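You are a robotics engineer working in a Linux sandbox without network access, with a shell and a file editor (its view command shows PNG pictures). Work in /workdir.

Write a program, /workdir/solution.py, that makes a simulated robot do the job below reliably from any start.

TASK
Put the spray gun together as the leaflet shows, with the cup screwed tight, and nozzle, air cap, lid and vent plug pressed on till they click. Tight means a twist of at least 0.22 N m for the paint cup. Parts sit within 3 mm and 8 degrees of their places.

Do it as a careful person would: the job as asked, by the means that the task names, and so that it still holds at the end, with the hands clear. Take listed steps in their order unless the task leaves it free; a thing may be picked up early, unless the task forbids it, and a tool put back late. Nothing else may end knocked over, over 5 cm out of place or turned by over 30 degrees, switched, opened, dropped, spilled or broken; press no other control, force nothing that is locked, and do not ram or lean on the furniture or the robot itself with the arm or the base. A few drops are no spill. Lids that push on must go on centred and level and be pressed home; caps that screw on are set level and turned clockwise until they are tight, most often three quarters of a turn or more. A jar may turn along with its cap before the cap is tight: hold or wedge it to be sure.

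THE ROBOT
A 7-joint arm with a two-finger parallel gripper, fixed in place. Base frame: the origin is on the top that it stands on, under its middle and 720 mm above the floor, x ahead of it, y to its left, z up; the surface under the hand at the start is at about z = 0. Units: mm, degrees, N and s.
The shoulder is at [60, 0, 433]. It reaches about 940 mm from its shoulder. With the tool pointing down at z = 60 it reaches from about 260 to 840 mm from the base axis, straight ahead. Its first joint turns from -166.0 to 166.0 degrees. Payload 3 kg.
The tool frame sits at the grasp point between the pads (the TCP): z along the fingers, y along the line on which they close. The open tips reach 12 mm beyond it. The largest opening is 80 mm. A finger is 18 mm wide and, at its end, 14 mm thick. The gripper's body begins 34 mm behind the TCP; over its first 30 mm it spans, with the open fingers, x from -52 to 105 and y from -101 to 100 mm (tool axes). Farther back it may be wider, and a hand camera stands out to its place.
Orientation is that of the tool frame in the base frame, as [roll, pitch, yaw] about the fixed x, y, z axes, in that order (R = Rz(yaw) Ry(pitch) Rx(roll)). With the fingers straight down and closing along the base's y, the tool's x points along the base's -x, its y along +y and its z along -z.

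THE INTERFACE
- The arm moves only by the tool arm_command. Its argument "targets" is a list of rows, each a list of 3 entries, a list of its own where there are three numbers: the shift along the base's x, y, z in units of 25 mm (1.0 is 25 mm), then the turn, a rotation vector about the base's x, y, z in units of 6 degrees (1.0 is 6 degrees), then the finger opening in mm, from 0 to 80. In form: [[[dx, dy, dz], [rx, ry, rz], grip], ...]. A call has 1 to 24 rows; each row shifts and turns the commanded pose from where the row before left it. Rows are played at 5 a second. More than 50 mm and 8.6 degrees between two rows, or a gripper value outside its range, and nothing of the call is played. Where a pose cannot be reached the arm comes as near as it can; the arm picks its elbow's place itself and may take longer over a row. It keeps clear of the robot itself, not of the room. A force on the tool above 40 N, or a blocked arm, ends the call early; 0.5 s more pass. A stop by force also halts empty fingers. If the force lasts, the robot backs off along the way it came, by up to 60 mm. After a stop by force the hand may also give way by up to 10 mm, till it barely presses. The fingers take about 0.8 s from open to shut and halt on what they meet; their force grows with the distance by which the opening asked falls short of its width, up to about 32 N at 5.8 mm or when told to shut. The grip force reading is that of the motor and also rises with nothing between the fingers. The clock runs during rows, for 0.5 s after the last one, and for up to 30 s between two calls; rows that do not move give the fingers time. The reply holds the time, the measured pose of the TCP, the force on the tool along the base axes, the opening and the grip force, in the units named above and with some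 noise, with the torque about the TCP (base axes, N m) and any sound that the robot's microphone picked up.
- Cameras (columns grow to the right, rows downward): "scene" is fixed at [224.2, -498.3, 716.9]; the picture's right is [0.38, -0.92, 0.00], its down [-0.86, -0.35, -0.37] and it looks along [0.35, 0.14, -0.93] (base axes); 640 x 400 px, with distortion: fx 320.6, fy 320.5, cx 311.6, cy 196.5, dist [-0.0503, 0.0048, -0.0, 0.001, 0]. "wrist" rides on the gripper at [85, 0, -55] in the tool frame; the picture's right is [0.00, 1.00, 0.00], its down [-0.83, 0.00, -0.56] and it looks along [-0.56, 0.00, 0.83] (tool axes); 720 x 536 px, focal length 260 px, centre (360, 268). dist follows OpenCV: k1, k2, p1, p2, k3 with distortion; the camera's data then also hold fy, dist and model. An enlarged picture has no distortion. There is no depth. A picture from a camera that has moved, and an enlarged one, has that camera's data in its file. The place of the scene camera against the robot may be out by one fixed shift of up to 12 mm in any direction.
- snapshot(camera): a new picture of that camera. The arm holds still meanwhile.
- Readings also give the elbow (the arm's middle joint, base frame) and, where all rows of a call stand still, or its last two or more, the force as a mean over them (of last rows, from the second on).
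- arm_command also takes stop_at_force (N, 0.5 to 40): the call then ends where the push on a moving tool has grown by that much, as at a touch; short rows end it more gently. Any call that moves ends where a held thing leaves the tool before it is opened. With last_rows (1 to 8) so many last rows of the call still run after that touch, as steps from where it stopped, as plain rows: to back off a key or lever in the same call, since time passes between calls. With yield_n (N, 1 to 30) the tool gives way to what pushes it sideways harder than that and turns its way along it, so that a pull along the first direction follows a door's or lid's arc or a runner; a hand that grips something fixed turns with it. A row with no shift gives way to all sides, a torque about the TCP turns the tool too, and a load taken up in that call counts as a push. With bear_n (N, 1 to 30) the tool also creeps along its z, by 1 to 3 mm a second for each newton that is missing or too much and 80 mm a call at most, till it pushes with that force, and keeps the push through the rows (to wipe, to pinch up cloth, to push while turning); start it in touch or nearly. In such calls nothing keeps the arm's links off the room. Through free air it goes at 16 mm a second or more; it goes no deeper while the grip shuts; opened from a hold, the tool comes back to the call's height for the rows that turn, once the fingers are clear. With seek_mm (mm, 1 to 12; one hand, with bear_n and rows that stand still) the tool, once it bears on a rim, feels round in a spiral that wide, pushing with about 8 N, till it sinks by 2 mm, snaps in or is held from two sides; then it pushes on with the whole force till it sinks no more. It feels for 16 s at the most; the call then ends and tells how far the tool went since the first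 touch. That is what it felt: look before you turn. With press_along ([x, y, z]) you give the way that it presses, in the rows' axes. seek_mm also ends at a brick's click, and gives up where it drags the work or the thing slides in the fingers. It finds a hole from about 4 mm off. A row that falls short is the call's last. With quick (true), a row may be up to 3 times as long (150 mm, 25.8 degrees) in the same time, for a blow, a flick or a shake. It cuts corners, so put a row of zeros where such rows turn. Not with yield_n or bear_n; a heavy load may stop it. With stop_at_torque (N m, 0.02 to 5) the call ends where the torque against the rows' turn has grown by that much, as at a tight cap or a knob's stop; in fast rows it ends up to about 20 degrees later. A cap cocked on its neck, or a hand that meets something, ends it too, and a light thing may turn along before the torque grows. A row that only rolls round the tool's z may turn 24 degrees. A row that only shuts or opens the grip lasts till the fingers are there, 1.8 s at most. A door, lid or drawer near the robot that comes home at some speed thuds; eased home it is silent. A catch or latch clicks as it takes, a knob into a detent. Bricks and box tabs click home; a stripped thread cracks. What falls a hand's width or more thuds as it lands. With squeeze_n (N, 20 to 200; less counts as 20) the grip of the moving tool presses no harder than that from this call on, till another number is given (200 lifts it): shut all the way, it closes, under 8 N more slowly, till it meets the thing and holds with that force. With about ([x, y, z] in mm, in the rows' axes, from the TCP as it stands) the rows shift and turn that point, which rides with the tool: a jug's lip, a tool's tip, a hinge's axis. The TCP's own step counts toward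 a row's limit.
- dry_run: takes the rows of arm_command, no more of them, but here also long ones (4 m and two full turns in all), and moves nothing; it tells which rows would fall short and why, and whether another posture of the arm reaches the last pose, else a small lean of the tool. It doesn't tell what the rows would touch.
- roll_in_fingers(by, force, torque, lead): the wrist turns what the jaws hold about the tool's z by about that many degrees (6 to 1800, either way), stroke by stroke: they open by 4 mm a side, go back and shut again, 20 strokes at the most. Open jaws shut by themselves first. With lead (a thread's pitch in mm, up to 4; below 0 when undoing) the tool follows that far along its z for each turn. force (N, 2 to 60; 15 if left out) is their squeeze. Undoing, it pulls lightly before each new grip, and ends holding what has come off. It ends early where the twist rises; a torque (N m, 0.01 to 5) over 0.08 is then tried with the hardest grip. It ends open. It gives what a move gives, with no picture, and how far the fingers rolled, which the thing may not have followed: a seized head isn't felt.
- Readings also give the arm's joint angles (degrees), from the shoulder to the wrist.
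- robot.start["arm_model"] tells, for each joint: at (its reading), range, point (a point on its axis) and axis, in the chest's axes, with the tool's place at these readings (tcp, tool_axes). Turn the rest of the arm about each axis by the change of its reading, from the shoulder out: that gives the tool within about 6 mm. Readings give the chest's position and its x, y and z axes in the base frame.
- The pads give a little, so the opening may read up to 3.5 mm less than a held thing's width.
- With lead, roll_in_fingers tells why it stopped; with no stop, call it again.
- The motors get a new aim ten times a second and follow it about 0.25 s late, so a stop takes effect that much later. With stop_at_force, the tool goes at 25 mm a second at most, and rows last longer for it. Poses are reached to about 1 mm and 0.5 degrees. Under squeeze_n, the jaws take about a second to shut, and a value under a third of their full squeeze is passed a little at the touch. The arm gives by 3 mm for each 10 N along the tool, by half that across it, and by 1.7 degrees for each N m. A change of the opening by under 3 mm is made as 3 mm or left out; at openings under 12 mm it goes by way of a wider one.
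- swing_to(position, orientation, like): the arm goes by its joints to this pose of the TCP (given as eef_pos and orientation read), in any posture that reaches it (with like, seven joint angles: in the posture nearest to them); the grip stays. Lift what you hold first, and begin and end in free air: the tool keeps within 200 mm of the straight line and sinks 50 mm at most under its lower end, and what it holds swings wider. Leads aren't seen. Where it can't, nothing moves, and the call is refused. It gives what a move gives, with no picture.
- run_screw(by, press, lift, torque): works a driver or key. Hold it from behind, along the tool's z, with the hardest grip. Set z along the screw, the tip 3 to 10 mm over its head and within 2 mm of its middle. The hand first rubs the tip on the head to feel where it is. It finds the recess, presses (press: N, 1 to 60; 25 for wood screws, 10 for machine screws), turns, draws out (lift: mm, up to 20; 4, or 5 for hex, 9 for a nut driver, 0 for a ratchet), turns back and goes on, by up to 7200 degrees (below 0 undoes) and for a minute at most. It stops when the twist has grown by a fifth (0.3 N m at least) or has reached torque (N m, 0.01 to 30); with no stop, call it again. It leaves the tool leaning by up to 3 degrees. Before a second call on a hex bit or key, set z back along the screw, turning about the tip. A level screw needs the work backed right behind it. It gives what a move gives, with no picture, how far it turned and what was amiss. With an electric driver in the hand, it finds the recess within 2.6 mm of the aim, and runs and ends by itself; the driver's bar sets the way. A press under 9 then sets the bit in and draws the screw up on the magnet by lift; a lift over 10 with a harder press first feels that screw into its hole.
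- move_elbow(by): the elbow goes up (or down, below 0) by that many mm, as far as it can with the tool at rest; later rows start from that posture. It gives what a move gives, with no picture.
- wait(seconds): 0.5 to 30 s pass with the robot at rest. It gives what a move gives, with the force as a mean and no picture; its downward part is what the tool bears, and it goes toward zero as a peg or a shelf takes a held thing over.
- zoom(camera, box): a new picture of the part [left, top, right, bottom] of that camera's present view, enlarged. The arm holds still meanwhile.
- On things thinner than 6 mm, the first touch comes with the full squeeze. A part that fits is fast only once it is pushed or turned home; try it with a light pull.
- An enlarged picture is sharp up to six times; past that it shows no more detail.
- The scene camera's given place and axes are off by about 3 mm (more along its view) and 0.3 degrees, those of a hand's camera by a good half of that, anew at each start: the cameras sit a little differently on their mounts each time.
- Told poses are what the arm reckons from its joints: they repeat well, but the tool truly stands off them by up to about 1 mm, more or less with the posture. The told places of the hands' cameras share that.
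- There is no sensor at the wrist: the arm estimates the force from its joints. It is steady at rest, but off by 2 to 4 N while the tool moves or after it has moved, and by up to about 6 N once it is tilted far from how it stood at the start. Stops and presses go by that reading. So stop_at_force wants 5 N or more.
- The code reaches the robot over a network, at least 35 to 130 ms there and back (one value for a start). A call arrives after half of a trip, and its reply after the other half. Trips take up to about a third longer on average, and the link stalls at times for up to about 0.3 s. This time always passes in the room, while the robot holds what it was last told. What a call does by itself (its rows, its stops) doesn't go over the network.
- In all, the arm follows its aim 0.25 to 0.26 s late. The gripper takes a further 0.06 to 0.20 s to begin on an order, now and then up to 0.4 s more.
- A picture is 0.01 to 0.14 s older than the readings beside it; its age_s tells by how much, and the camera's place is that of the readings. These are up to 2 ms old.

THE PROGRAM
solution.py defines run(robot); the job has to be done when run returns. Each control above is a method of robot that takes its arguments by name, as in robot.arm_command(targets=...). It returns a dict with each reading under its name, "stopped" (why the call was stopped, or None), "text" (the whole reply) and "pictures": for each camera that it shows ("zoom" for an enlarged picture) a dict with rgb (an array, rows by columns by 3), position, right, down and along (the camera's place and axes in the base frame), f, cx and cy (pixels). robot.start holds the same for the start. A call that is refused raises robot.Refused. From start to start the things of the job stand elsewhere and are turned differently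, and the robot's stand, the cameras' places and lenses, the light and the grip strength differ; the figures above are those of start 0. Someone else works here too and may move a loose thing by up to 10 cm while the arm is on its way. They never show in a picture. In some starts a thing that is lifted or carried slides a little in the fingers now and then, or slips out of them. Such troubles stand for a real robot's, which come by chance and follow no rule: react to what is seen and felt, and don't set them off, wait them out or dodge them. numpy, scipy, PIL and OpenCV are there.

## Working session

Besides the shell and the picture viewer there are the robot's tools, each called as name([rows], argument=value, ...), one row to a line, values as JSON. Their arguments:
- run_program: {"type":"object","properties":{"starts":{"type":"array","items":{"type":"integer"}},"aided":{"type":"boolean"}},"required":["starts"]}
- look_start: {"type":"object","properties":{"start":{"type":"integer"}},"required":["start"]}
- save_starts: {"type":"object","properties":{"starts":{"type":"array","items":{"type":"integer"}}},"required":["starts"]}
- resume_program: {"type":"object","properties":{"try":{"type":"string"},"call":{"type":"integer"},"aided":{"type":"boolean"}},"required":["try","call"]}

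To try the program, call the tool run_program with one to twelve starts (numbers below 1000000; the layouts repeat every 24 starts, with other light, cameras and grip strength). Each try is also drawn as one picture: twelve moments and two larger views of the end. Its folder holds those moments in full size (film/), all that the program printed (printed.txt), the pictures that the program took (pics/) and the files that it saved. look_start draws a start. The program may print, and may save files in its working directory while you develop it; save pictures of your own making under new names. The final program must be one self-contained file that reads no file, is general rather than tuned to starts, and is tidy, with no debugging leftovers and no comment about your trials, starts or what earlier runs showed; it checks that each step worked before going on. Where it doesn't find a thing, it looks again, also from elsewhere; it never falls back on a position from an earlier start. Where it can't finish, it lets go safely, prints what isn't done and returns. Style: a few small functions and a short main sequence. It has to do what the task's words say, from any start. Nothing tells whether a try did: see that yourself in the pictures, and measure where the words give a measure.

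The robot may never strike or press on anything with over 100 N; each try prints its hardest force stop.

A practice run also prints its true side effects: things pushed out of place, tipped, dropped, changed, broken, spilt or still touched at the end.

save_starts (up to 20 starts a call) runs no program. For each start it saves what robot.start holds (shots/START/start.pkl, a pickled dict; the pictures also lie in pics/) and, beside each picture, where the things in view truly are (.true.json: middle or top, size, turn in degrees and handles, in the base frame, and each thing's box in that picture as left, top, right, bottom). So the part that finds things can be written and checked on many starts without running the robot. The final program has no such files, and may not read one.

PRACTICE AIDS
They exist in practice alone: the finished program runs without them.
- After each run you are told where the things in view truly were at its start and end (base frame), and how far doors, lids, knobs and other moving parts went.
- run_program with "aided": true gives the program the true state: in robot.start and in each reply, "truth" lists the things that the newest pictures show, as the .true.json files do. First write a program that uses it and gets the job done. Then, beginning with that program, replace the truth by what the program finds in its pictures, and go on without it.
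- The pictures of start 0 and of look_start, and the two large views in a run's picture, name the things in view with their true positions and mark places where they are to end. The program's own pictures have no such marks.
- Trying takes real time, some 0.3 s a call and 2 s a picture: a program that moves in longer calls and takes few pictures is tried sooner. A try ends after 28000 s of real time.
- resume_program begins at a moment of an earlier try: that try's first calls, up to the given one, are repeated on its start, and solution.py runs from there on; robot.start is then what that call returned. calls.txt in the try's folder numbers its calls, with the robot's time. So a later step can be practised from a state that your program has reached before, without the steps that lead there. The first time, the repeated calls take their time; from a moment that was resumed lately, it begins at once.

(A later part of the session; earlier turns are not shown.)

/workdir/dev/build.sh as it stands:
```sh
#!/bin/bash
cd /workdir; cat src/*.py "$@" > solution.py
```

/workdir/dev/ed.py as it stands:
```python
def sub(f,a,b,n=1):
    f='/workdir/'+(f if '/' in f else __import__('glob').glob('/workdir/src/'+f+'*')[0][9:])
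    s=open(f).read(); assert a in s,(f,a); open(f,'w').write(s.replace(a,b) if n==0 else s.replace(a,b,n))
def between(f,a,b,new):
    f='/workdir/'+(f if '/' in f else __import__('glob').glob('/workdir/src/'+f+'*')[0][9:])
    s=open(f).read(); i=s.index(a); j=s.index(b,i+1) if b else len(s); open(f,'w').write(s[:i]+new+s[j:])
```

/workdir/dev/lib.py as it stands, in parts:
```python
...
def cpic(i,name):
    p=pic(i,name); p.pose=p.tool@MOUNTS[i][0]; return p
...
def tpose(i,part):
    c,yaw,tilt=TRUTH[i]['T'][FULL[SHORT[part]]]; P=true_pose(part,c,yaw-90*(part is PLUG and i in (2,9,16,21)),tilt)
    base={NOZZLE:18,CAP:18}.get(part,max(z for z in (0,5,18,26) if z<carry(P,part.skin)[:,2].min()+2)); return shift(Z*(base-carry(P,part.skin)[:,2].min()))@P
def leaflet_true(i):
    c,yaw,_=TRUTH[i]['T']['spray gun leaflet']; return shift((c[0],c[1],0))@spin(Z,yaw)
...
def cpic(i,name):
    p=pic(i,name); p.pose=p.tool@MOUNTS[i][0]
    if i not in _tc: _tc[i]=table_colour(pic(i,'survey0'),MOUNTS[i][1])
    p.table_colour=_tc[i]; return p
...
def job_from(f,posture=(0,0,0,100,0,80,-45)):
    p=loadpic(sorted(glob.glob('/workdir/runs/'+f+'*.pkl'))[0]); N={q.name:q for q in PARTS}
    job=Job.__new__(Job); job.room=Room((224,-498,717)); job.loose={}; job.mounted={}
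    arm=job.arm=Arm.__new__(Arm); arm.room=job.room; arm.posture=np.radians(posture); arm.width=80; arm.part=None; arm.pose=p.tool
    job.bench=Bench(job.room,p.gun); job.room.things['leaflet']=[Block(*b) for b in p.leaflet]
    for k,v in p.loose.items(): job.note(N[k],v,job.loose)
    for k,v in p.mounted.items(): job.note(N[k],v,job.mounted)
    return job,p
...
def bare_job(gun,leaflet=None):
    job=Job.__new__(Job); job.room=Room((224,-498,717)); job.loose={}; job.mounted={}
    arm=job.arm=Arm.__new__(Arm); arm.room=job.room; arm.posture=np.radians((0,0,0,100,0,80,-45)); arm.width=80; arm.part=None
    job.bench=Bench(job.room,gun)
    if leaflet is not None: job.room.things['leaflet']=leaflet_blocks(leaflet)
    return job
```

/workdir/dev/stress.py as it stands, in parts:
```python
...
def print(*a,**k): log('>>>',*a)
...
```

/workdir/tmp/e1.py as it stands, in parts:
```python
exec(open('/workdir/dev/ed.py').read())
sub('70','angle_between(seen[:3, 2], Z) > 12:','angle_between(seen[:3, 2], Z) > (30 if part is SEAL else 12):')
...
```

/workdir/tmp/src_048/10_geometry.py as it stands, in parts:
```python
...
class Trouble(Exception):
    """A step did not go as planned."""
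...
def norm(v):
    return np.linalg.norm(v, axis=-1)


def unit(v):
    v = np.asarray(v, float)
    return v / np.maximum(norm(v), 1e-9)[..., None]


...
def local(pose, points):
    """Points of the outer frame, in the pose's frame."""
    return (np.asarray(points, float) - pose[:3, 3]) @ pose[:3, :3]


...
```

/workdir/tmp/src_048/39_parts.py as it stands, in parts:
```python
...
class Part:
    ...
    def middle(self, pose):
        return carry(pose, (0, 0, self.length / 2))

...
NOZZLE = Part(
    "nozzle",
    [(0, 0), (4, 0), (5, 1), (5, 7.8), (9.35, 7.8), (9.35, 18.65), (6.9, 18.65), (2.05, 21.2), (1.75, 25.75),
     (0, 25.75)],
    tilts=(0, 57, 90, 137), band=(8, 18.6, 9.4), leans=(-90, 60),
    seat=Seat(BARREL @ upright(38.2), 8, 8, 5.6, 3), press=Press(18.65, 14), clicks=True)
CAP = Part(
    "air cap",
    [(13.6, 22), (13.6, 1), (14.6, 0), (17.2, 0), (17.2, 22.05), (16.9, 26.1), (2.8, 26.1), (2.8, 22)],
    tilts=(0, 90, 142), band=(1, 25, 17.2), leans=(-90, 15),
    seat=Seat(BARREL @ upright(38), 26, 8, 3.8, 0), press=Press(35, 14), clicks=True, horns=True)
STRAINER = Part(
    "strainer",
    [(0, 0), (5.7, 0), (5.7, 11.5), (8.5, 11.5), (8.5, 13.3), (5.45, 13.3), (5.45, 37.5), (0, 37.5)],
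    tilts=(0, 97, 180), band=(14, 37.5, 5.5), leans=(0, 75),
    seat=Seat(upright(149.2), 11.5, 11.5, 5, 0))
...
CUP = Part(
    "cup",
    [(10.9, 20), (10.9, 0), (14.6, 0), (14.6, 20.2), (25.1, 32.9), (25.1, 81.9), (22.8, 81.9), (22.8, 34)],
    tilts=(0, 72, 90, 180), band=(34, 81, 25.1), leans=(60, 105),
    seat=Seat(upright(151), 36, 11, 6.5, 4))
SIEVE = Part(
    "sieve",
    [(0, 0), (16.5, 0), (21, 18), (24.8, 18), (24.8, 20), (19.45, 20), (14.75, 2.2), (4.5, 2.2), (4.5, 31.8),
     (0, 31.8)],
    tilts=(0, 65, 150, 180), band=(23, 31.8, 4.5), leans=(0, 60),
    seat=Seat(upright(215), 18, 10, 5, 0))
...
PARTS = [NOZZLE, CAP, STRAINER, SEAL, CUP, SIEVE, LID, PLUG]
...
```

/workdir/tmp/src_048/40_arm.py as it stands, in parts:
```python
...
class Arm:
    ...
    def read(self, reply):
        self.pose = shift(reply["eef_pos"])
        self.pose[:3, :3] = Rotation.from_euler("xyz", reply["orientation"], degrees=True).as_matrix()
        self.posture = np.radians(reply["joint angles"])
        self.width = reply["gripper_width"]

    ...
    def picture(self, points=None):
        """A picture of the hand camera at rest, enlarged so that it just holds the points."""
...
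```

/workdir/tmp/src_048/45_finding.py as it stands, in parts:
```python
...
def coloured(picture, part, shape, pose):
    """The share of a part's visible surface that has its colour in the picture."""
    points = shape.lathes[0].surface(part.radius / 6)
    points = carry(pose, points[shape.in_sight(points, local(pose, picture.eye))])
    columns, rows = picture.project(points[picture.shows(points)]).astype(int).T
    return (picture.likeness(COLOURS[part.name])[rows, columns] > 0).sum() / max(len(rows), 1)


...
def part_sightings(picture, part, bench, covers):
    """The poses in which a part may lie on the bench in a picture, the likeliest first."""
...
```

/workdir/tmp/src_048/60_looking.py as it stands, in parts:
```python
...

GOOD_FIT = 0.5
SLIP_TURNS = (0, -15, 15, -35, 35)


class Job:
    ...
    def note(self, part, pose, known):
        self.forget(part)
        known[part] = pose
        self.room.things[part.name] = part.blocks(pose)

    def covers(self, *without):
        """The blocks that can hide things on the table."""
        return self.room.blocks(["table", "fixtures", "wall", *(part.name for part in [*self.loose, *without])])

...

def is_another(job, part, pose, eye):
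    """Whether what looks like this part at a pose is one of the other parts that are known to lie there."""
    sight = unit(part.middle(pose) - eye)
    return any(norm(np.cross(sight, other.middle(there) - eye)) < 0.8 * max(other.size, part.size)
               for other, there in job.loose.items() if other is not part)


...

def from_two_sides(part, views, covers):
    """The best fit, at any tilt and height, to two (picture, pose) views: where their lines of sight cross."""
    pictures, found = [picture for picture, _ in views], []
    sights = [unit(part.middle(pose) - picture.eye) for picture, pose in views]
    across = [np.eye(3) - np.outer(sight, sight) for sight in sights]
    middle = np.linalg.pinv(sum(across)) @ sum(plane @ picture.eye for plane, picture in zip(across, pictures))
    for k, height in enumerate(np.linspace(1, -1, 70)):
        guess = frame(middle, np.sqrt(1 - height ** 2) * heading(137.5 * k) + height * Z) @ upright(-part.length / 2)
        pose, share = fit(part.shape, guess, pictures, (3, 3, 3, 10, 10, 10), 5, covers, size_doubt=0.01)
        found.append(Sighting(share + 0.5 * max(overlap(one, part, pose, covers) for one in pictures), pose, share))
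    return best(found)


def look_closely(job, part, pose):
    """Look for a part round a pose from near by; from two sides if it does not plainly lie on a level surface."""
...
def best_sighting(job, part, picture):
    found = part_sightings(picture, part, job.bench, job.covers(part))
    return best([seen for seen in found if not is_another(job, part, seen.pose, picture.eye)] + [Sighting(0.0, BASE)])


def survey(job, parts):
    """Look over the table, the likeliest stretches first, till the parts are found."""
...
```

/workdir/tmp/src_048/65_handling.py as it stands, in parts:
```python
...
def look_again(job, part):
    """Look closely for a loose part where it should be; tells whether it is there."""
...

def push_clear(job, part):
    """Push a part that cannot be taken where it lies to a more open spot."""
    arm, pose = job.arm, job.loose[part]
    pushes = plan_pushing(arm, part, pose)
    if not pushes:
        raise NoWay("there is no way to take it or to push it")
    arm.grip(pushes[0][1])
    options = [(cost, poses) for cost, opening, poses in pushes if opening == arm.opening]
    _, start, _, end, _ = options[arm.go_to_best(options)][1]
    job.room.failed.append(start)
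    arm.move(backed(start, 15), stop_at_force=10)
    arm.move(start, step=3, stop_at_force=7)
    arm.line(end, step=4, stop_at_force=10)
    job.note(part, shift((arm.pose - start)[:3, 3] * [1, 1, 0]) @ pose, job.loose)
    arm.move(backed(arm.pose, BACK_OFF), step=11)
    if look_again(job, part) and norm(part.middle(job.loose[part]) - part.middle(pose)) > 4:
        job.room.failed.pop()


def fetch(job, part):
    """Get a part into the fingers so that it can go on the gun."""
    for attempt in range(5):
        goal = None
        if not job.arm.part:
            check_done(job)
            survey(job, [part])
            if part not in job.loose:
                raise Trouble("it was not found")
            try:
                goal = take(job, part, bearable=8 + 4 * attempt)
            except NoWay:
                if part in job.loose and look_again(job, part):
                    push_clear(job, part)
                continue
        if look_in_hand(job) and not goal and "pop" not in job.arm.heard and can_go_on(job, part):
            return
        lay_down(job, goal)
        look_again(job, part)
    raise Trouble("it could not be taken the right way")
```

```bash
cd /workdir; cat src/45_finding.py; cat src/39_parts.py
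```

```text
# ---------------------------------------------------------------- finding things in pictures

# The shades of each thing. A shade obeys rules that weigh (redness, blueness, lightness, 1) against the table.
COLOURS = {
    "gun": [[(-3, 3, 0, -2.2), (0, 6, 0, -2.2)]],
    "leaflet": [[(0, 16, -2.5, -1.2), (0, 0, 4, 3.6)]],
    "nozzle": [[(0, -8, 1.8, -3.0), (-16, -8, 0, -0.2), (7, 1.8, 0, 1.0)]],
    "air cap": [[(4, 2, 0, -3.2)]],
    "bare face": [[(0, 16, 0, -1.4), (0, -6, 0, 3.4), (0, 0, 3, 4.2), (6, 0, 0, 2.0)]],
    "strainer": [[(0, -6, 0, -2.4), (-9, -3, 0, -0.6), (6, 0, 0, 1.2)]],
    "seal": [[(-8, 0, 0, -1.6), (3.3, -10, 0, 0.6)]],
    "cup": [[(0, 18, -3.5, -1.3), (0, 0, 3, 2.7), (6, 0, 0, 2.0)]],
    "sieve": [[(10, 5, 0, -1.6), (-4, 0, 0, 6.0)], [(0, -12, 3.5, -2.8), (12, 2.5, 0, -0.8)]],
    "lid": [[(0, 9, -2, -1.6), (0, 0, -4, -2.2), (5, 0, 0, 1.7), (-5, 0, 0, 2.2)]],
    "vent plug": [[(-8, 0, 0, -2.0), (-3.3, 10, 0, -0.4), (0, -8, 0, 3.6)]]}
Sighting = namedtuple("Sighting", "score pose share", defaults=[0.0])


def coloured(picture, part, shape, pose):
    """The share of a part's visible surface that has its colour in the picture."""
    points = shape.lathes[0].surface(part.radius / 6)
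    points = carry(pose, points[shape.in_sight(points, local(pose, picture.eye))])
    columns, rows = picture.project(points[picture.shows(points)]).astype(int).T
    return (picture.likeness(COLOURS[part.name])[rows, columns] > 0).sum() / max(len(rows), 1)


def overlap(picture, part, pose, covers):
    """How well the area that a part fills at a pose agrees with the patch of its colour, from 0 to 1."""
    distance = norm(part.middle(pose) - picture.eye)
    shrink = max(1.0, picture.f * part.size / 20 / distance)
    seen = picture.likeness(COLOURS[part.name], shrink) > 0
    pixels = picture.project(carry(pose, part.coloured_from(local(pose, picture.eye))))
    pixels = (pixels[picture.holds(pixels)] + 0.5) / shrink
    columns, rows = np.minimum(pixels, np.array(seen.shape[::-1]) - 1).astype(int).T
    inside = np.zeros(seen.shape, np.uint8)
    inside[rows, columns] = 1
    inside = cv2.morphologyEx(inside, cv2.MORPH_CLOSE, np.ones((3, 3), np.uint8))
    rows, columns = np.nonzero(cv2.dilate(inside, np.ones((13, 13), np.uint8)))
    rays = picture.rays((np.column_stack([columns, rows]) + 0.5) * shrink - 0.5)
    free = ~picture.hidden(picture.eye + distance * rays, covers)
    inside, seen = inside[rows, columns][free] > 0, seen[rows, columns][free]
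    return (inside & seen).sum() / max((inside | seen).sum(), 1)


def sighting(picture, part, guess, slack, reach, covers, doubt=0.0, **options):
    """A part fitted to a picture from a guess, scored by its edges and its colour, less the doubt about the guess."""
    pose, share = fit(part.shape, guess, [picture], slack, reach, covers, **options)
    return Sighting(share + 0.5 * overlap(picture, part, pose, covers) - doubt, pose, share)


def best(sightings):
    return max(sightings, key=lambda seen: seen.score)


def match_outline(likeness, pixels):
    """Slide the area that the pixels fill over a likeness map; gives the best agreement and the shift to it."""
    rim, slide = 3, 12
    corner = pixels.min(0).round().astype(int) - rim
    spots = pixels.round().astype(int) - corner
    inside = np.zeros(spots.max(0)[::-1] + rim + 1, np.uint8)
    inside[spots[:, 1], spots[:, 0]] = 1
    inside = cv2.morphologyEx(inside, cv2.MORPH_CLOSE, np.ones((2, 2), np.uint8), anchor=(0, 0))
    around = cv2.dilate(inside, np.ones((2 * rim - 1, 2 * rim - 1), np.uint8)) - inside
    template = (0.55 * inside / inside.sum() - 0.45 * around / around.sum()).astype(np.float32)
    move = np.array([[1, 0, slide - corner[0]], [0, 1, slide - corner[1]]], float)
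    window = cv2.warpAffine(likeness, move, np.array(inside.shape[::-1]) + 2 * slide)
    _, score, _, where = cv2.minMaxLoc(cv2.matchTemplate(window, template, cv2.TM_CCORR))
    return score, np.array(where) - slide


def colour_matches(picture, name, cloud_from, size, poses, height_at, free, shrink):
    """Lay a thing in the given poses over the patches of its colour; for each patch, its best sightings.

    cloud_from gives its coloured surface for an eye, height_at the height of what it would rest on; size is its radius.
    """
    likeness = picture.likeness(COLOURS[name], shrink)
    likeness *= cv2.resize(free.astype(np.float32), likeness.shape[::-1], interpolation=cv2.INTER_AREA)
    patches = cv2.GaussianBlur(np.maximum(likeness, 0), (0, 0), 6)
    rows, columns = np.nonzero((patches == cv2.dilate(patches, np.ones((15, 15)))) & (patches > 0.07))
    found = []
    for k in np.argsort(-patches[rows, columns])[:7]:
        patch, matches = (np.array([columns[k], rows[k]]) + 0.5) * shrink - 0.5, []
        for pose in poses:
            points = carry(pose, cloud_from(local(pose, -400 * picture.rays(patch))))
            if not len(points):
                continue
            middle = points.mean(0)
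            offset = picture.at_height(patch, height_at(patch, middle[2]) + middle[2]) - middle
            if not 3 < picture.f * size / norm(offset + middle - picture.eye) / shrink < 40:
                break
            score, slid = match_outline(likeness, (picture.project(points + offset) + 0.5) / shrink - 0.5)
            pixel = patch + slid * shrink
            offset = picture.at_height(pixel, height_at(pixel, middle[2]) + middle[2]) - middle
            matches.append(Sighting(score, shift(offset) @ pose))
        found.append(sorted(matches, key=lambda match: -match.score))
    return sorted((matches for matches in found if matches), key=lambda matches: -matches[0].score)


def pixel_grid(picture, step=4):
    columns, rows = np.meshgrid(*(np.arange(step / 2, size, step) for size in picture.rgb.shape[1::-1]))
    return np.dstack([columns, rows])


def gun_sightings(picture):
    """The places and headings at which the gun may stand in a picture, the likeliest first."""
    handle = carry(shift((-56, 0, 120)) @ spin(Y, 14), grid(np.arange(-13, 14, 2), (-10, 0, 10), np.arange(-90, 0, 2)))
    cloud = np.vstack([lathe.surface(2.0) for lathe in GUN.lathes] + [handle])
    cloud = cloud[(cloud[:, 0] > -78) & (cloud[:, 0] < 38) & (cloud[:, 2] < 147)]
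    pixels = pixel_grid(picture)
    free = picture.rays(pixels)[..., 2] < -0.25
    distance = norm(picture.at_height(np.array(picture.rgb.shape[1::-1]) / 2, 110) - picture.eye)
    shrink = max(1.0, picture.f / distance / 0.5)
    poses = [spin(Z, angle) for angle in range(0, 360, 10)]
    return colour_matches(picture, "gun", lambda eye: cloud, 30, poses, lambda pixel, height: 0.0, free, shrink)


def alike(one, other):
    return abs(one[2, 2] - other[2, 2]) < 0.01 and angle_between(one[:3, 0], other[:3, 0]) < 40


def confirmed(matches, shape, picture, slack, reach, covers=()):
    """The sighting that does best when its colour match is joined by a fit of its edges."""
    tried = []
    for match in matches:
        is_new = not any(alike(match.pose, other.pose) for other in tried)
        if is_new and match.score > matches[0].score - 0.15 and len(tried) < 9:
            tried.append(match)
    fitted = [(match.score, *fit(shape, match.pose, [picture], slack, reach, covers)) for match in tried]
    return best(Sighting((score + 2 * share) / 3, pose, share) for score, pose, share in fitted)


def with_horns(picture, pose):
    """The pose of the air cap, rolled about its axis to where the picture shows its horns; None if it doesn't."""
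    def agreement(roll):
        _, offsets, strengths, scales = edge_evidence(picture, HORNS, pose @ spin(Z, roll), 1.0, ())
        near = np.exp(-0.5 * (offsets / np.hypot(0.35, 0.6 / scales)[:, None]) ** 2)
        return (strengths * near).max(1).sum() / max(len(scales), 80)

    rough = max(range(-90, 90, 5), key=agreement)
    roll = max(range(rough - 4, rough + 5), key=agreement)
    return pose @ spin(Z, roll) if agreement(roll) > 0.4 else None


def part_sightings(picture, part, bench, covers):
    """The poses in which a part may lie on the bench in a picture, the likeliest first."""
    pixels = pixel_grid(picture)
    points = picture.at_height(pixels, 35.0).reshape(-1, 3)
    free = (bench.on_table(points) & ~picture.hidden(points, covers)).reshape(pixels.shape[:2])
    if not free.any():
        return []
    shrink = max(1.0, picture.f * part.size / np.median(norm(points[free.ravel()] - picture.eye)) / 11)

    def height_at(pixel, middle):
        return next(z for z in (26, 18, 5, 0) if bench.height_under(picture.at_height(pixel, z + middle)) >= z)

    def by_colour(name, cloud_from, tilts):
        poses = [spin(Z, yaw) @ part.lying(tilt) for tilt in tilts for yaw in range(0, 360 if tilt % 180 else 1, 15)]
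        patches = colour_matches(picture, name, cloud_from, part.size, poses, height_at, free, shrink)
        return [confirmed(matches, part.shape, picture, (3, 3, 0.5, 2, 2, 8), 0.3 * part.size, covers)
                for matches in patches[:3] if matches[0].score > 0.3]

    found = by_colour(part.name, part.coloured_from, part.tilts)
    if part is CAP:
        faces = by_colour("bare face", lambda eye: CAP_FACE, [0])
        found += [seen for seen in faces if with_horns(picture, seen.pose) is not None]
    return sorted(found, key=lambda seen: -seen.score)


def find_leaflet(picture, gun):
    """The pose of the middle of the leaflet's foot, from its white edges against the table, and how well they match."""
    pixels = pixel_grid(picture)
    free = ~picture.hidden(picture.at_height(pixels, 0.0).reshape(-1, 3)).reshape(pixels.shape[:2])
    likeness = picture.likeness(COLOURS["leaflet"]) * cv2.resize(free.astype(np.float32), picture.rgb.shape[1::-1])
    edge = np.vstack([grid(np.linspace(-200, 200, 24), [0], [4]), grid([-210, 210], [0], np.linspace(15, 150, 8))])
    inward = np.where(edge[:, 2:] < 5, Z, -np.sign(edge[:, :1]) * X)
    points = carry(LEAFLET_SLOPE, np.array([edge + 6 * inward, edge - 7 * inward]))
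    spots = grid(np.arange(-200, 201, 6), np.arange(60, 330, 4), [0])
    found = []
    for angle in range(-24, 25, 2):
        placed = carry(gun, spots[:, None, None] + carry(spin(Z, angle), points))
        pixels = picture.project(placed).reshape(len(spots), -1, 2).astype(np.float32)
        inside, outside = np.split(cv2.remap(likeness, pixels, None, cv2.INTER_LINEAR), 2, axis=1)
        scores = (inside - outside).mean(1) / 2
        found.append(Sighting(scores.max(), gun @ shift(spots[scores.argmax()]) @ spin(Z, angle)))
    return best(found)


# ---------------------------------------------------------------- the parts

Grasp = namedtuple("Grasp", "cost held")
PAD_MIDDLE, PAD_HALF = 3.2 * Z, 8.8

# A part's place in the gun's frame, and distances from there along its axis: where it is clear of all that is on
# the gun, where it meets its socket, how near it stays on by itself, and how near the grip can bring it.
Seat = namedtuple("Seat", "pose clear meets stays proud")

# How the fingers press a part home: the height of the face they bear on, and their opening.
Press = namedtuple("Press", "face opening")


class Part:
    """A part of the gun. Its frame has the origin at the end that goes on first, and z back along its axis.

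    tilts are the angles from upright at which it can rest. band is the (from, to, radius) stretch where the fingers
    hold it. leans are the best angle between the fingers and the way it goes on, and the largest at which the hand
    camera still sees it go on.
    """

    def __init__(self, name, outline, tilts, band, leans, seat, press=None, clicks=False, horns=False):
        self.name, self.tilts, self.band, self.leans, self.seat, self.press = name, tilts, band, leans, seat, press
        self.shape, self.clicks = Shape([Lathe(outline)]), clicks
        self.outline = np.array(outline + [(3, 35)] * horns, float)
        (self.radius, self.length), self.width = self.outline.max(0), 2 * band[2]
        self.size = 0.75 * np.hypot(self.radius, self.length / 2)
        self.cloud = self.shape.lathes[0].surface(self.size / 28)
        self.bare_from = 22.1 if horns else np.inf
        self.rolls = (0, 180) if horns else range(0, 360, 15)
        self.slices = [(26, 35, 15.5)] * horns
        for a, b in zip(outline, outline[1:]):
            steps = np.linspace(a, b, int(abs(b[0] - a[0]) / 4) + 2)
            self.slices += [(p[1], q[1], max(p[0], q[0])) for p, q in zip(steps, steps[1:]) if q[1] > p[1]]

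    def middle(self, pose):
        return carry(pose, (0, 0, self.length / 2))

    def coloured_from(self, eye):
        """The points of its coloured surface that its bare end, if any, does not hide from an eye in its frame."""
        points = self.cloud[self.cloud[:, 2] < self.bare_from]
        for height in (self.bare_from, self.bare_from + 4) if eye[2] > self.bare_from + 4 else ():
            crossing = points + (eye - points) * (height - points[:, 2:]) / (eye[2] - points[:, 2:])
            points = points[norm(crossing[:, :2]) > self.radius - 0.1]
        return points

    def corners(self, pose, margin=0.0):
        sides = [-self.radius - margin, self.radius + margin]
        return carry(pose, grid(sides, sides, [-margin, self.length + margin]))

    def blocks(self, pose):
        return [rod(pose, (0, 0, low), (0, 0, high), radius) for low, high, radius in self.slices]

    @cached_property
    def skin(self):
        """Points round its outside."""
        rings = {(h, radius) for low, high, radius in self.slices
                 for h in np.linspace(low, high, int((high - low) / 12) + 2)}
        return np.array([radius * heading(angle) + h * Z for h, radius in rings for angle in range(0, 360, 15)])

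    def balls(self, pose):
        return np.column_stack([carry(pose, self.skin[::2]), np.zeros(len(self.skin) // 2)])

    def lying(self, tilt):
        """Its pose at that tilt on a level surface through the origin, with its middle on the z axis."""
        axis = carry(spin(Y, tilt), Z)
        return frame(-axis * X * self.length / 2 - Z * (self.outline @ [-axis[0], axis[2]]).min(), axis, Y)

    @cached_property
    def grasps(self):
        """For each lean of the fingers, the ways to hold it, the best first. The fingers close along its x."""
        low, high, radius = self.band
        half, found = (high - low) / 2, {}
        offsets = grid(np.arange(-half - 11, half + 11, max(0.4, half / 8)), np.arange(-9, 9.1, 1.0))
        for lean in np.arange(-135, 136, 7.5):
            aside, _, ahead = spin(Y, lean)[:3, :3].T
            middles = offsets @ [ahead, aside]
            band = middles[:, None] + np.linspace(-half, half, 90)[:, None] * ahead
            touching = np.abs(band).max(2) < PAD_HALF - 0.4
            touch = touching.mean(1) * 2 * half / min(2 * half, 14)
            off_middle = norm((band * touching[..., None]).sum(1)) / np.maximum(touching.sum(1), 1)
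            costs = 5 * np.maximum(0, 1 - touch) + (off_middle / 7) ** 2 + (offsets[:, 0] / max(half, 20)) ** 2 / 3
            found[lean] = [Grasp(costs[k], frame(PAD_MIDDLE + middles[k] + (low + half) * ahead, -ahead, Y))
                           for k in np.argsort(costs) if touch[k] > 0.5]
        return found


def upright(height):
    return shift((0, 0, height))


NOZZLE = Part(
    "nozzle",
    [(0, 0), (4, 0), (5, 1), (5, 7.8), (9.35, 7.8), (9.35, 18.65), (6.9, 18.65), (2.05, 21.2), (1.75, 25.75),
     (0, 25.75)],
    tilts=(0, 57, 90, 137), band=(8, 18.6, 9.4), leans=(-90, 60),
    seat=Seat(BARREL @ upright(38.2), 8, 8, 5.6, 3), press=Press(18.65, 14), clicks=True)
CAP = Part(
    "air cap",
    [(13.6, 22), (13.6, 1), (14.6, 0), (17.2, 0), (17.2, 22.05), (16.9, 26.1), (2.8, 26.1), (2.8, 22)],
    tilts=(0, 90, 142), band=(1, 25, 17.2), leans=(-90, 15),
    seat=Seat(BARREL @ upright(38), 26, 8, 3.8, 0), press=Press(35, 14), clicks=True, horns=True)
STRAINER = Part(
    "strainer",
    [(0, 0), (5.7, 0), (5.7, 11.5), (8.5, 11.5), (8.5, 13.3), (5.45, 13.3), (5.45, 37.5), (0, 37.5)],
    tilts=(0, 97, 180), band=(14, 37.5, 5.5), leans=(0, 75),
    seat=Seat(upright(149.2), 11.5, 11.5, 5, 0))
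SEAL = Part(
    "seal",
    [(9.9, 4.5), (9.9, 0), (14.5, 0), (14.5, 4.5), (9.9, 4.5)],
    tilts=(0, 90), band=(0, 4.5, 14.5), leans=(0, 60),
    seat=Seat(upright(146.5), 41, 15, 11.5, 1), press=Press(4.5, 23))
CUP = Part(
    "cup",
    [(10.9, 20), (10.9, 0), (14.6, 0), (14.6, 20.2), (25.1, 32.9), (25.1, 81.9), (22.8, 81.9), (22.8, 34)],
    tilts=(0, 72, 90, 180), band=(34, 81, 25.1), leans=(60, 105),
    seat=Seat(upright(151), 36, 11, 6.5, 4))
SIEVE = Part(
    "sieve",
    [(0, 0), (16.5, 0), (21, 18), (24.8, 18), (24.8, 20), (19.45, 20), (14.75, 2.2), (4.5, 2.2), (4.5, 31.8),
     (0, 31.8)],
    tilts=(0, 65, 150, 180), band=(23, 31.8, 4.5), leans=(0, 60),
    seat=Seat(upright(215), 18, 10, 5, 0))
LID = Part(
    "lid",
    [(25.3, 8), (25.3, 0), (28.4, 0), (28.4, 10), (8.5, 31.2), (8.5, 36.1), (4.9, 36.1), (3.9, 35.1), (3.9, 28)],
    tilts=(0, 127, 180), band=(0, 10, 28.4), leans=(0, 75),
    seat=Seat(upright(225), 23, 11, 5.5, 0), press=Press(36.1, 3), clicks=True)
PLUG = Part(
    "vent plug",
    [(0, 0), (2.6, 0), (3.55, 1), (3.55, 8), (7.85, 8), (7.85, 19.8), (0, 19.8)],
    tilts=(0, 58, 90, 180), band=(8, 19.8, 7.9), leans=(45, 75),
    seat=Seat(upright(253.1), 8, 8, 5.0, 3), press=Press(19.8, 3), clicks=True)
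PARTS = [NOZZLE, CAP, STRAINER, SEAL, CUP, SIEVE, LID, PLUG]

# The parts that could be knocked or drawn off again, each with the part that shuts it in, if any.
SHUT_IN_BY = {NOZZLE: CAP, CAP: None, STRAINER: CUP, SEAL: CUP, SIEVE: LID, LID: None, PLUG: None}

# The bare face of the air cap, which hides its colour from above, and the two square horns on it.
CAP_FACE = Lathe([(0, 26.1), (16.9, 26.1), (17.2, 22)]).surface(0.8)
HORN_CORNERS = grid((9.2, 14.8), (-3.1, 3.1), (27.3, 33.9))
HORNS = Shape(lines=[carry(side, (a, b)) for side in (BASE, spin(Z, 180)) for a in HORN_CORNERS for b in HORN_CORNERS
                     if (a < b).sum() == 1 and (a <= b).all()],
              blocks=[box(side, (9.5, -2.8, 26), (14.5, 2.8, 33.6)) for side in (BASE, spin(Z, 180))],
              screens=CAP.shape.lathes)
```

```bash
cd /workdir; export OMP_NUM_THREADS=1 OPENBLAS_NUM_THREADS=1; ls data/0 | tr '\n' ' '; cat > tmp/fp.py <<'E'
exec(open('/workdir/dev/lib.py').read())
import re,collections
# from the logs: sightings that lie on another part's true place
out=collections.defaultdict(list)
for i in range(int(sys.argv[1]),24,2):
    G=MOUNTS[i][1]; job=bare_job(G,leaflet_true(i))
    T={p:tpose(i,p) for p in PARTS}
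    for f in sorted(glob.glob('/workdir/data/%d/*.pkl'%i)):
        n=os.path.basename(f)[:-4]
        if not (n in('survey0','survey1') or n.endswith('0') and not n.startswith(('fing','gun','survey'))): continue
        p=cpic(i,n)
        for part in PARTS:
            for s in part_sightings(p,part,job.bench,job.covers()):
                sight=unit(part.middle(s.pose)-p.eye)
                d={o:norm(np.cross(sight,o.middle(T[o])-p.eye)) for o in PARTS}
                if d[part]<0.8*part.size: continue
                o=min(d,key=d.get)
                if d[o]<0.8*max(o.size,part.size) and s.score>0.4: print(i,n,part.name,'on',o.name,'%.2f/%.2f'%(s.score,s.share),flush=True)
E
(timeout 500 python tmp/fp.py 0 > tmp/fp0.txt & timeout 500 python tmp/fp.py 1 > tmp/fp1.txt; wait); cat tmp/fp0.txt tmp/fp1.txt | awk '{print $NF, $0}' | sort -r | cut -d' ' -f2- | head -40; cat tmp/fp0.txt tmp/fp1.txt | wc -l
```

```text
calls.txt cap0.pkl cap1.pkl cup0.pkl cup1.pkl film film.png fing0.pkl fing1.pkl fing2.pkl gun0.pkl gun1.pkl gun2.pkl lid0.pkl lid1.pkl nozzle0.pkl nozzle1.pkl pics plug0.pkl plug1.pkl printed.txt seal0.pkl seal1.pkl sieve0.pkl sieve1.pkl solution.py strainer0.pkl strainer1.pkl survey0.pkl survey00.pkl survey01.pkl survey1.pkl survey10.pkl survey11.pkl 0 survey1 nozzle on strainer 0.51/0.57
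0 survey0 nozzle on strainer 0.49/0.54
2Traceback (most recent call last):
  File "/workdir/tmp/fp.py", line 6, in <module>
    G=MOUNTS[i][1]; job=bare_job(G,leaflet_true(i))
                                   ~~~~~~~~~~~~^^^
  File "<string>", line 50, in leaflet_true
KeyError: 'spray gun leaflet'
Traceback (most recent call last):
  File "/workdir/tmp/fp.py", line 6, in <module>
    G=MOUNTS[i][1]; job=bare_job(G,leaflet_true(i))
                                   ~~~~~~~~~~~~^^^
  File "<string>", line 50, in leaflet_true
KeyError: 'spray gun leaflet'
```

```bash
cd /workdir; export OMP_NUM_THREADS=1 OPENBLAS_NUM_THREADS=1; sed -i 's/job=bare_job(G,leaflet_true(i))/job=bare_job(G)/' tmp/fp.py
(timeout 550 python tmp/fp.py 0 > tmp/fp0.txt & timeout 550 python tmp/fp.py 1 > tmp/fp1.txt; wait); cat tmp/fp0.txt tmp/fp1.txt | awk '{print $NF, $0}' | sort -r | cut -d' ' -f2- | head -40; cat tmp/fp0.txt tmp/fp1.txt | wc -l; tail -n1 tmp/fp0.txt tmp/fp1.txt
```

```text
4 survey0 nozzle on strainer 0.57/0.57
5 survey0 nozzle on strainer 0.55/0.63
9 survey0 nozzle on strainer 0.54/0.65
19 survey1 nozzle on strainer 0.54/0.63
19 strainer0 cup on strainer 0.52/0.64
16 survey1 nozzle on strainer 0.52/0.62
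5 survey1 nozzle on strainer 0.52/0.60
15 survey1 nozzle on strainer 0.52/0.60
16 survey0 nozzle on strainer 0.52/0.59
3 survey0 nozzle on strainer 0.52/0.56
23 survey1 nozzle on strainer 0.52/0.53
20 survey0 nozzle on strainer 0.51/0.62
3 survey1 nozzle on strainer 0.51/0.57
0 survey1 nozzle on strainer 0.51/0.57
4 survey1 nozzle on strainer 0.51/0.55
22 survey1 nozzle on strainer 0.49/0.55
2 survey1 nozzle on strainer 0.49/0.54
0 survey0 nozzle on strainer 0.49/0.54
4 survey1 sieve on air cap 0.48/0.52
7 survey0 nozzle on strainer 0.47/0.56
1 survey1 nozzle on strainer 0.47/0.54
11 survey1 nozzle on strainer 0.47/0.49
1 survey1 sieve on air cap 0.47/0.49
2 sieve0 air cap on sieve 0.47/0.40
7 survey1 nozzle on strainer 0.46/0.51
1 survey0 nozzle on strainer 0.46/0.49
13 survey0 nozzle on strainer 0.45/0.54
8 survey0 nozzle on strainer 0.45/0.51
2 survey0 sieve on air cap 0.45/0.50
15 survey0 sieve on air cap 0.45/0.47
17 strainer0 nozzle on strainer 0.45/0.41
20 sieve0 air cap on sieve 0.45/0.35
2 survey1 sieve on air cap 0.44/0.53
12 survey1 nozzle on strainer 0.44/0.52
14 survey1 nozzle on strainer 0.44/0.50
3 survey1 sieve on air cap 0.44/0.47
11 survey0 nozzle on strainer 0.44/0.47
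18 survey1 sieve on air cap 0.44/0.46
16 survey1 sieve on air cap 0.44/0.46
1 survey0 sieve on air cap 0.44/0.45
61
==> tmp/fp0.txt <==
22 survey1 sieve on air cap 0.43/0.48

==> tmp/fp1.txt <==
23 survey1 nozzle on strainer 0.52/0.53
```

```bash
cd /workdir; export OMP_NUM_THREADS=1 OPENBLAS_NUM_THREADS=1; cat > tmp/e.py <<'E'
exec(open('/workdir/dev/ed.py').read())
between('60','def is_another(','def from_two_sides(','''def is_another(job, part, seen, picture):
    """Whether a middling match for this part is rather another one, which is known to lie there and still does."""
    sight = unit(part.middle(seen.pose) - picture.eye)

    def in_line(other, pose):
        return norm(np.cross(sight, other.middle(pose) - picture.eye)) < 0.8 * max(other.size, part.size)

    rivals = [other for other, there in job.loose.items() if other is not part and in_line(other, there)]
    return seen.score < SURE_MATCH and any(rival.score > 0.42 and in_line(other, rival.pose) for other in rivals
                                           for rival in part_sightings(picture, other, job.bench, job.covers()))


def identify(job, picture, parts):
    """Note those of the parts that a picture shows; what looks like two of them goes to the better match."""
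    found = [(seen, part) for part in parts for seen in part_sightings(picture, part, job.bench, job.covers())]
    for seen, part in sorted(found, key=lambda pair: -pair[0].score):
        if seen.score > 0.42 and part not in job.loose and not is_another(job, part, seen, picture):
            seen = seen if seen.score > SURE_MATCH else look_closely(job, part, seen.pose)
            if seen:
                job.note(part, seen.pose, job.loose)


''')
sub('60','GOOD_FIT = 0.5\n','GOOD_FIT = 0.5\nSURE_MATCH = 0.64\n')
sub('60','is_another(job, part, seen.pose, picture.eye)] +','is_another(job, part, seen, picture)] +')
sub('65','''def push_clear(job, part):''','''def find_stray(job, part):
    """Find a part that is not where it was, and look again at its neighbours, which it may have knocked aside."""
    survey(job, [part])
    if part not in job.loose:
        raise Trouble("it was not found")
    middle = part.middle(job.loose[part])
    for other, there in list(job.loose.items()):
        if other is not part and norm(other.middle(there) - middle) < 80 and not look_again(job, other):
            survey(job, [other])


def push_clear(job, part):''')
sub('65','''            survey(job, [part])
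            if part not in job.loose:
                raise Trouble("it was not found")
            try:''','''            if part not in job.loose:
                find_stray(job, part)
            try:''')
E
cat dev/ed.py; python tmp/e.py; sed -n '/^def is_another/,/^def from_two/p' src/60_looking.py; cat > tmp/t.py <<'E'
exec(open('/workdir/dev/lib.py').read())
for v in ('v048','v052','v054'):
    job,p=job_from('049_start192/'+v)
    for s in part_sightings(p,CUP,job.bench,job.covers()): print(v,'%.2f'%s.score,local(job.bench.gun,CUP.middle(s.pose)),is_another(job,CUP,s,p), [(round(r.score,2),local(job.bench.gun,SIEVE.middle(r.pose)).round()) for r in part_sightings(p,SIEVE,job.bench,job.covers())])
n=0
for l in open('/workdir/tmp/fp0.txt').readlines()+open('/workdir/tmp/fp1.txt').readlines():
    i,name=l.split()[:2]; i=int(i); part=[q for q in PARTS if l.split(' ',2)[2].startswith(q.name)][0]
    job=bare_job(MOUNTS[i][1]); 
    for o in PARTS:
        if o is not part: job.note(o,tpose(i,o),job.loose)
    p=cpic(i,name)
    for s in part_sightings(p,part,job.bench,job.covers()):
        if s.score>0.42 and norm(part.middle(s.pose)-part.middle(tpose(i,part)))>25 and not is_another(job,part,s,p): print('not vetoed',l.strip(),'%.2f'%s.score)
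E
python tmp/t.py
```

```text
def sub(f,a,b,n=1):
    f='/workdir/'+(f if '/' in f else __import__('glob').glob('/workdir/src/'+f+'*')[0][9:])
    s=open(f).read(); assert a in s,(f,a); open(f,'w').write(s.replace(a,b) if n==0 else s.replace(a,b,n))
def between(f,a,b,new):
    f='/workdir/'+(f if '/' in f else __import__('glob').glob('/workdir/src/'+f+'*')[0][9:])
    s=open(f).read(); i=s.index(a); j=s.index(b,i+1) if b else len(s); open(f,'w').write(s[:i]+new+s[j:])
def is_another(job, part, seen, picture):
    """Whether a middling match for this part is rather another one, which is known to lie there and still does."""
    sight = unit(part.middle(seen.pose) - picture.eye)

    def in_line(other, pose):
        return norm(np.cross(sight, other.middle(pose) - picture.eye)) < 0.8 * max(other.size, part.size)

    rivals = [other for other, there in job.loose.items() if other is not part and in_line(other, there)]
    return seen.score < SURE_MATCH and any(rival.score > 0.42 and in_line(other, rival.pose) for other in rivals
                                           for rival in part_sightings(picture, other, job.bench, job.covers()))


def identify(job, picture, parts):
    """Note those of the parts that a picture shows; what looks like two of them goes to the better match."""
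    found = [(seen, part) for part in parts for seen in part_sightings(picture, part, job.bench, job.covers())]
    for seen, part in sorted(found, key=lambda pair: -pair[0].score):
        if seen.score > 0.42 and part not in job.loose and not is_another(job, part, seen, picture):
            seen = seen if seen.score > SURE_MATCH else look_closely(job, part, seen.pose)
            if seen:
                job.note(part, seen.pose, job.loose)


def from_two_sides(part, views, covers):
v048 0.70 [  91.24 -125.37   24.6 ] False [(np.float64(0.79), array([ 141., -108.,   16.])), (np.float64(0.23), array([  73., -397.,   16.]))]
v048 0.36 [-42.83 187.38  24.81] False [(np.float64(0.79), array([ 141., -108.,   16.])), (np.float64(0.23), array([  73., -397.,   16.]))]
v048 0.32 [ 81.2  183.67  27.38] False [(np.float64(0.79), array([ 141., -108.,   16.])), (np.float64(0.23), array([  73., -397.,   16.]))]
v052 0.60 [  89.11 -124.64   24.89] False [(np.float64(0.45), array([ 141., -108.,   15.]))]
v054 0.72 [  91.27 -124.87   25.09] False [(np.float64(0.75), array([ 141., -108.,   16.]))]
v054 0.39 [240.35 176.44  40.96] False [(np.float64(0.75), array([ 141., -108.,   16.]))]
not vetoed 2 survey0 sieve on air cap 0.45/0.50 0.44
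not vetoed 2 survey1 sieve on air cap 0.44/0.53 0.46
not vetoed 4 survey0 sieve on air cap 0.43/0.42 0.49
not vetoed 4 survey1 sieve on air cap 0.48/0.52 0.49
not vetoed 12 survey0 nozzle on strainer 0.43/0.47 0.43
not vetoed 12 survey1 nozzle on strainer 0.44/0.52 0.44
not vetoed 16 survey1 nozzle on strainer 0.52/0.62 0.52
not vetoed 16 survey1 sieve on air cap 0.44/0.46 0.52
not vetoed 18 survey1 sieve on air cap 0.44/0.46 0.48
not vetoed 20 survey0 nozzle on strainer 0.51/0.62 0.51
not vetoed 20 survey0 sieve on air cap 0.40/0.40 0.42
not vetoed 22 survey0 sieve on air cap 0.43/0.45 0.43
not vetoed 22 survey1 sieve on air cap 0.43/0.48 0.53
not vetoed 1 survey0 sieve on air cap 0.44/0.45 0.45
not vetoed 1 survey1 sieve on air cap 0.47/0.49 0.48
not vetoed 3 survey1 sieve on air cap 0.44/0.47 0.50
not vetoed 13 survey0 nozzle on strainer 0.45/0.54 0.45
not vetoed 15 survey0 sieve on air cap 0.45/0.47 0.45
not vetoed 17 survey0 sieve on air cap 0.44/0.43 0.46
not vetoed 19 survey0 sieve on air cap 0.41/0.41 0.46
not vetoed 23 survey0 sieve on air cap 0.43/0.42 0.47
```

```bash
cd /workdir; export OMP_NUM_THREADS=1 OPENBLAS_NUM_THREADS=1; cat > tmp/t.py <<'E'
exec(open('/workdir/dev/lib.py').read())
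for i,name,part,o in [(2,'survey0',SIEVE,CAP),(4,'survey1',SIEVE,CAP),(16,'survey1',NOZZLE,STRAINER),(16,'survey1',SIEVE,CAP),(22,'survey1',SIEVE,CAP),(20,'survey0',NOZZLE,STRAINER)]:
    job=bare_job(MOUNTS[i][1]); G=job.bench.gun
    for q in PARTS:
        if q is not part: job.note(q,tpose(i,q),job.loose)
    p=cpic(i,name)
    print(i,name,'true',local(G,part.middle(tpose(i,part))).round(),local(G,o.middle(tpose(i,o))).round())
    for q in (part,o): print('   ',q.name,[('%.2f'%s.score,local(G,q.middle(s.pose)).round(),is_another(job,q,s,p)) for s in part_sightings(p,q,job.bench,job.covers())])
E
python tmp/t.py
```

```text
2 survey0 true [110. -54.  16.] [290. -21.  35.]
    sieve [('0.65', array([108., -53.,  16.]), np.False_), ('0.45', array([281., -11.,  34.]), True), ('0.44', array([-19., 384.,  22.]), False)]
    air cap [('0.69', array([287., -20.,  35.]), np.False_)]
4 survey1 true [226.  67.  16.] [289. -21.  35.]
    sieve [('0.71', array([227.,  65.,  16.]), np.False_), ('0.49', array([110., 432.,  21.]), False), ('0.48', array([284., -24.,  34.]), True)]
    air cap [('0.68', array([290., -22.,  35.]), np.False_)]
16 survey1 true [214. -22.  27.] [ 14. 124.  19.]
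    nozzle [('0.54', array([214., -23.,  29.]), False), ('0.52', array([ 23., 140.,   9.]), False)]
    strainer []
16 survey1 true [ 252. -149.   16.] [291. -21.  35.]
    sieve [('0.77', array([ 251., -151.,   16.]), np.False_), ('0.52', array([ 92., 419.,  22.]), False), ('0.44', array([284., -24.,  34.]), True)]
    air cap [('0.67', array([290., -24.,  35.]), np.False_)]
22 survey1 true [234. 139.  16.] [290. -20.  35.]
    sieve [('0.66', array([235., 135.,  16.]), np.False_), ('0.53', array([115., 275.,  16.]), False), ('0.43', array([283., -23.,  34.]), True)]
    air cap [('0.66', array([280., -21.,  35.]), np.False_)]
20 survey0 true [213. -21.  27.] [-5. 85. 19.]
    nozzle [('0.55', array([216., -22.,  29.]), False), ('0.51', array([-4., 87., 11.]), False)]
    strainer []
```

```bash
cd /workdir; export OMP_NUM_THREADS=1 OPENBLAS_NUM_THREADS=1; cat > tmp/e.py <<'E'
exec(open('/workdir/dev/ed.py').read())
between('60','def is_another(','def identify(','''def is_another(job, part, seen, picture):
    """Whether a middling match for this part is rather another one, known to lie there and still showing its colour."""
    sight = unit(part.middle(seen.pose) - picture.eye)
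    rivals = [(other, there) for other, there in job.loose.items() if other is not part
              and norm(np.cross(sight, other.middle(there) - picture.eye)) < 0.8 * max(other.size, part.size)]
    return seen.score < SURE_MATCH and any(coloured(picture, other, other.shape, at) > 0.08 for other, at in rivals)


''')
E
python tmp/e.py; cat > tmp/t.py <<'E'
exec(open('/workdir/dev/lib.py').read())
for v in ('v048','v052','v054'):
    job,p=job_from('049_start192/'+v)
    for s in part_sightings(p,CUP,job.bench,job.covers())[:1]: print(v,'%.2f'%s.score,local(job.bench.gun,CUP.middle(s.pose)),is_another(job,CUP,s,p), coloured(p,SIEVE,SIEVE.shape,job.loose[SIEVE]))
L=[]
for l in open('/workdir/tmp/fp0.txt').readlines()+open('/workdir/tmp/fp1.txt').readlines():
    i,name=l.split()[:2]; i=int(i); o=[q for q in PARTS if l.split(' on ')[1].startswith(q.name)][0]
    p=cpic(i,name); L.append((round(coloured(p,o,o.shape,tpose(i,o)),2),l.strip()))
for x in sorted(L)[:15]: print(x)
E
python tmp/t.py
```

```text
v048 0.70 [  91.24 -125.37   24.6 ] False 0.1673913043478261
v052 0.60 [  89.11 -124.64   24.89] False 0.047619047619047616
v054 0.72 [  91.27 -124.87   25.09] False 0.29397590361445786
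(np.float64(0.14), '12 survey1 nozzle on strainer 0.44/0.52')
(np.float64(0.16), '13 survey0 nozzle on strainer 0.45/0.54')
(np.float64(0.17), '10 survey1 nozzle on strainer 0.42/0.48')
(np.float64(0.27), '14 survey1 nozzle on strainer 0.44/0.50')
(np.float64(0.28), '20 survey0 nozzle on strainer 0.51/0.62')
(np.float64(0.31), '12 survey0 nozzle on strainer 0.43/0.47')
(np.float64(0.31), '16 survey1 nozzle on strainer 0.52/0.62')
(np.float64(0.31), '2 survey0 nozzle on strainer 0.43/0.45')
(np.float64(0.34), '23 survey1 nozzle on strainer 0.52/0.53')
(np.float64(0.37), '5 survey1 nozzle on strainer 0.52/0.60')
(np.float64(0.43), '4 survey1 nozzle on strainer 0.51/0.55')
(np.float64(0.46), '1 survey0 nozzle on strainer 0.46/0.49')
(np.float64(0.46), '3 survey1 nozzle on strainer 0.51/0.57')
(np.float64(0.47), '17 strainer0 nozzle on strainer 0.45/0.41')
(np.float64(0.48), '18 survey0 sieve on air cap 0.40/0.40')
```

```bash
cd /workdir; dev/build.sh dev/hooks.py; python -c "import ast;ast.parse(open('solution.py').read())"; grep -n '.\{121,\}' src/*.py; cp -r src tmp/src_050; df -h /workdir | tail -1
```

```text
/dev/vda        252G   18G   64G  22% /
```

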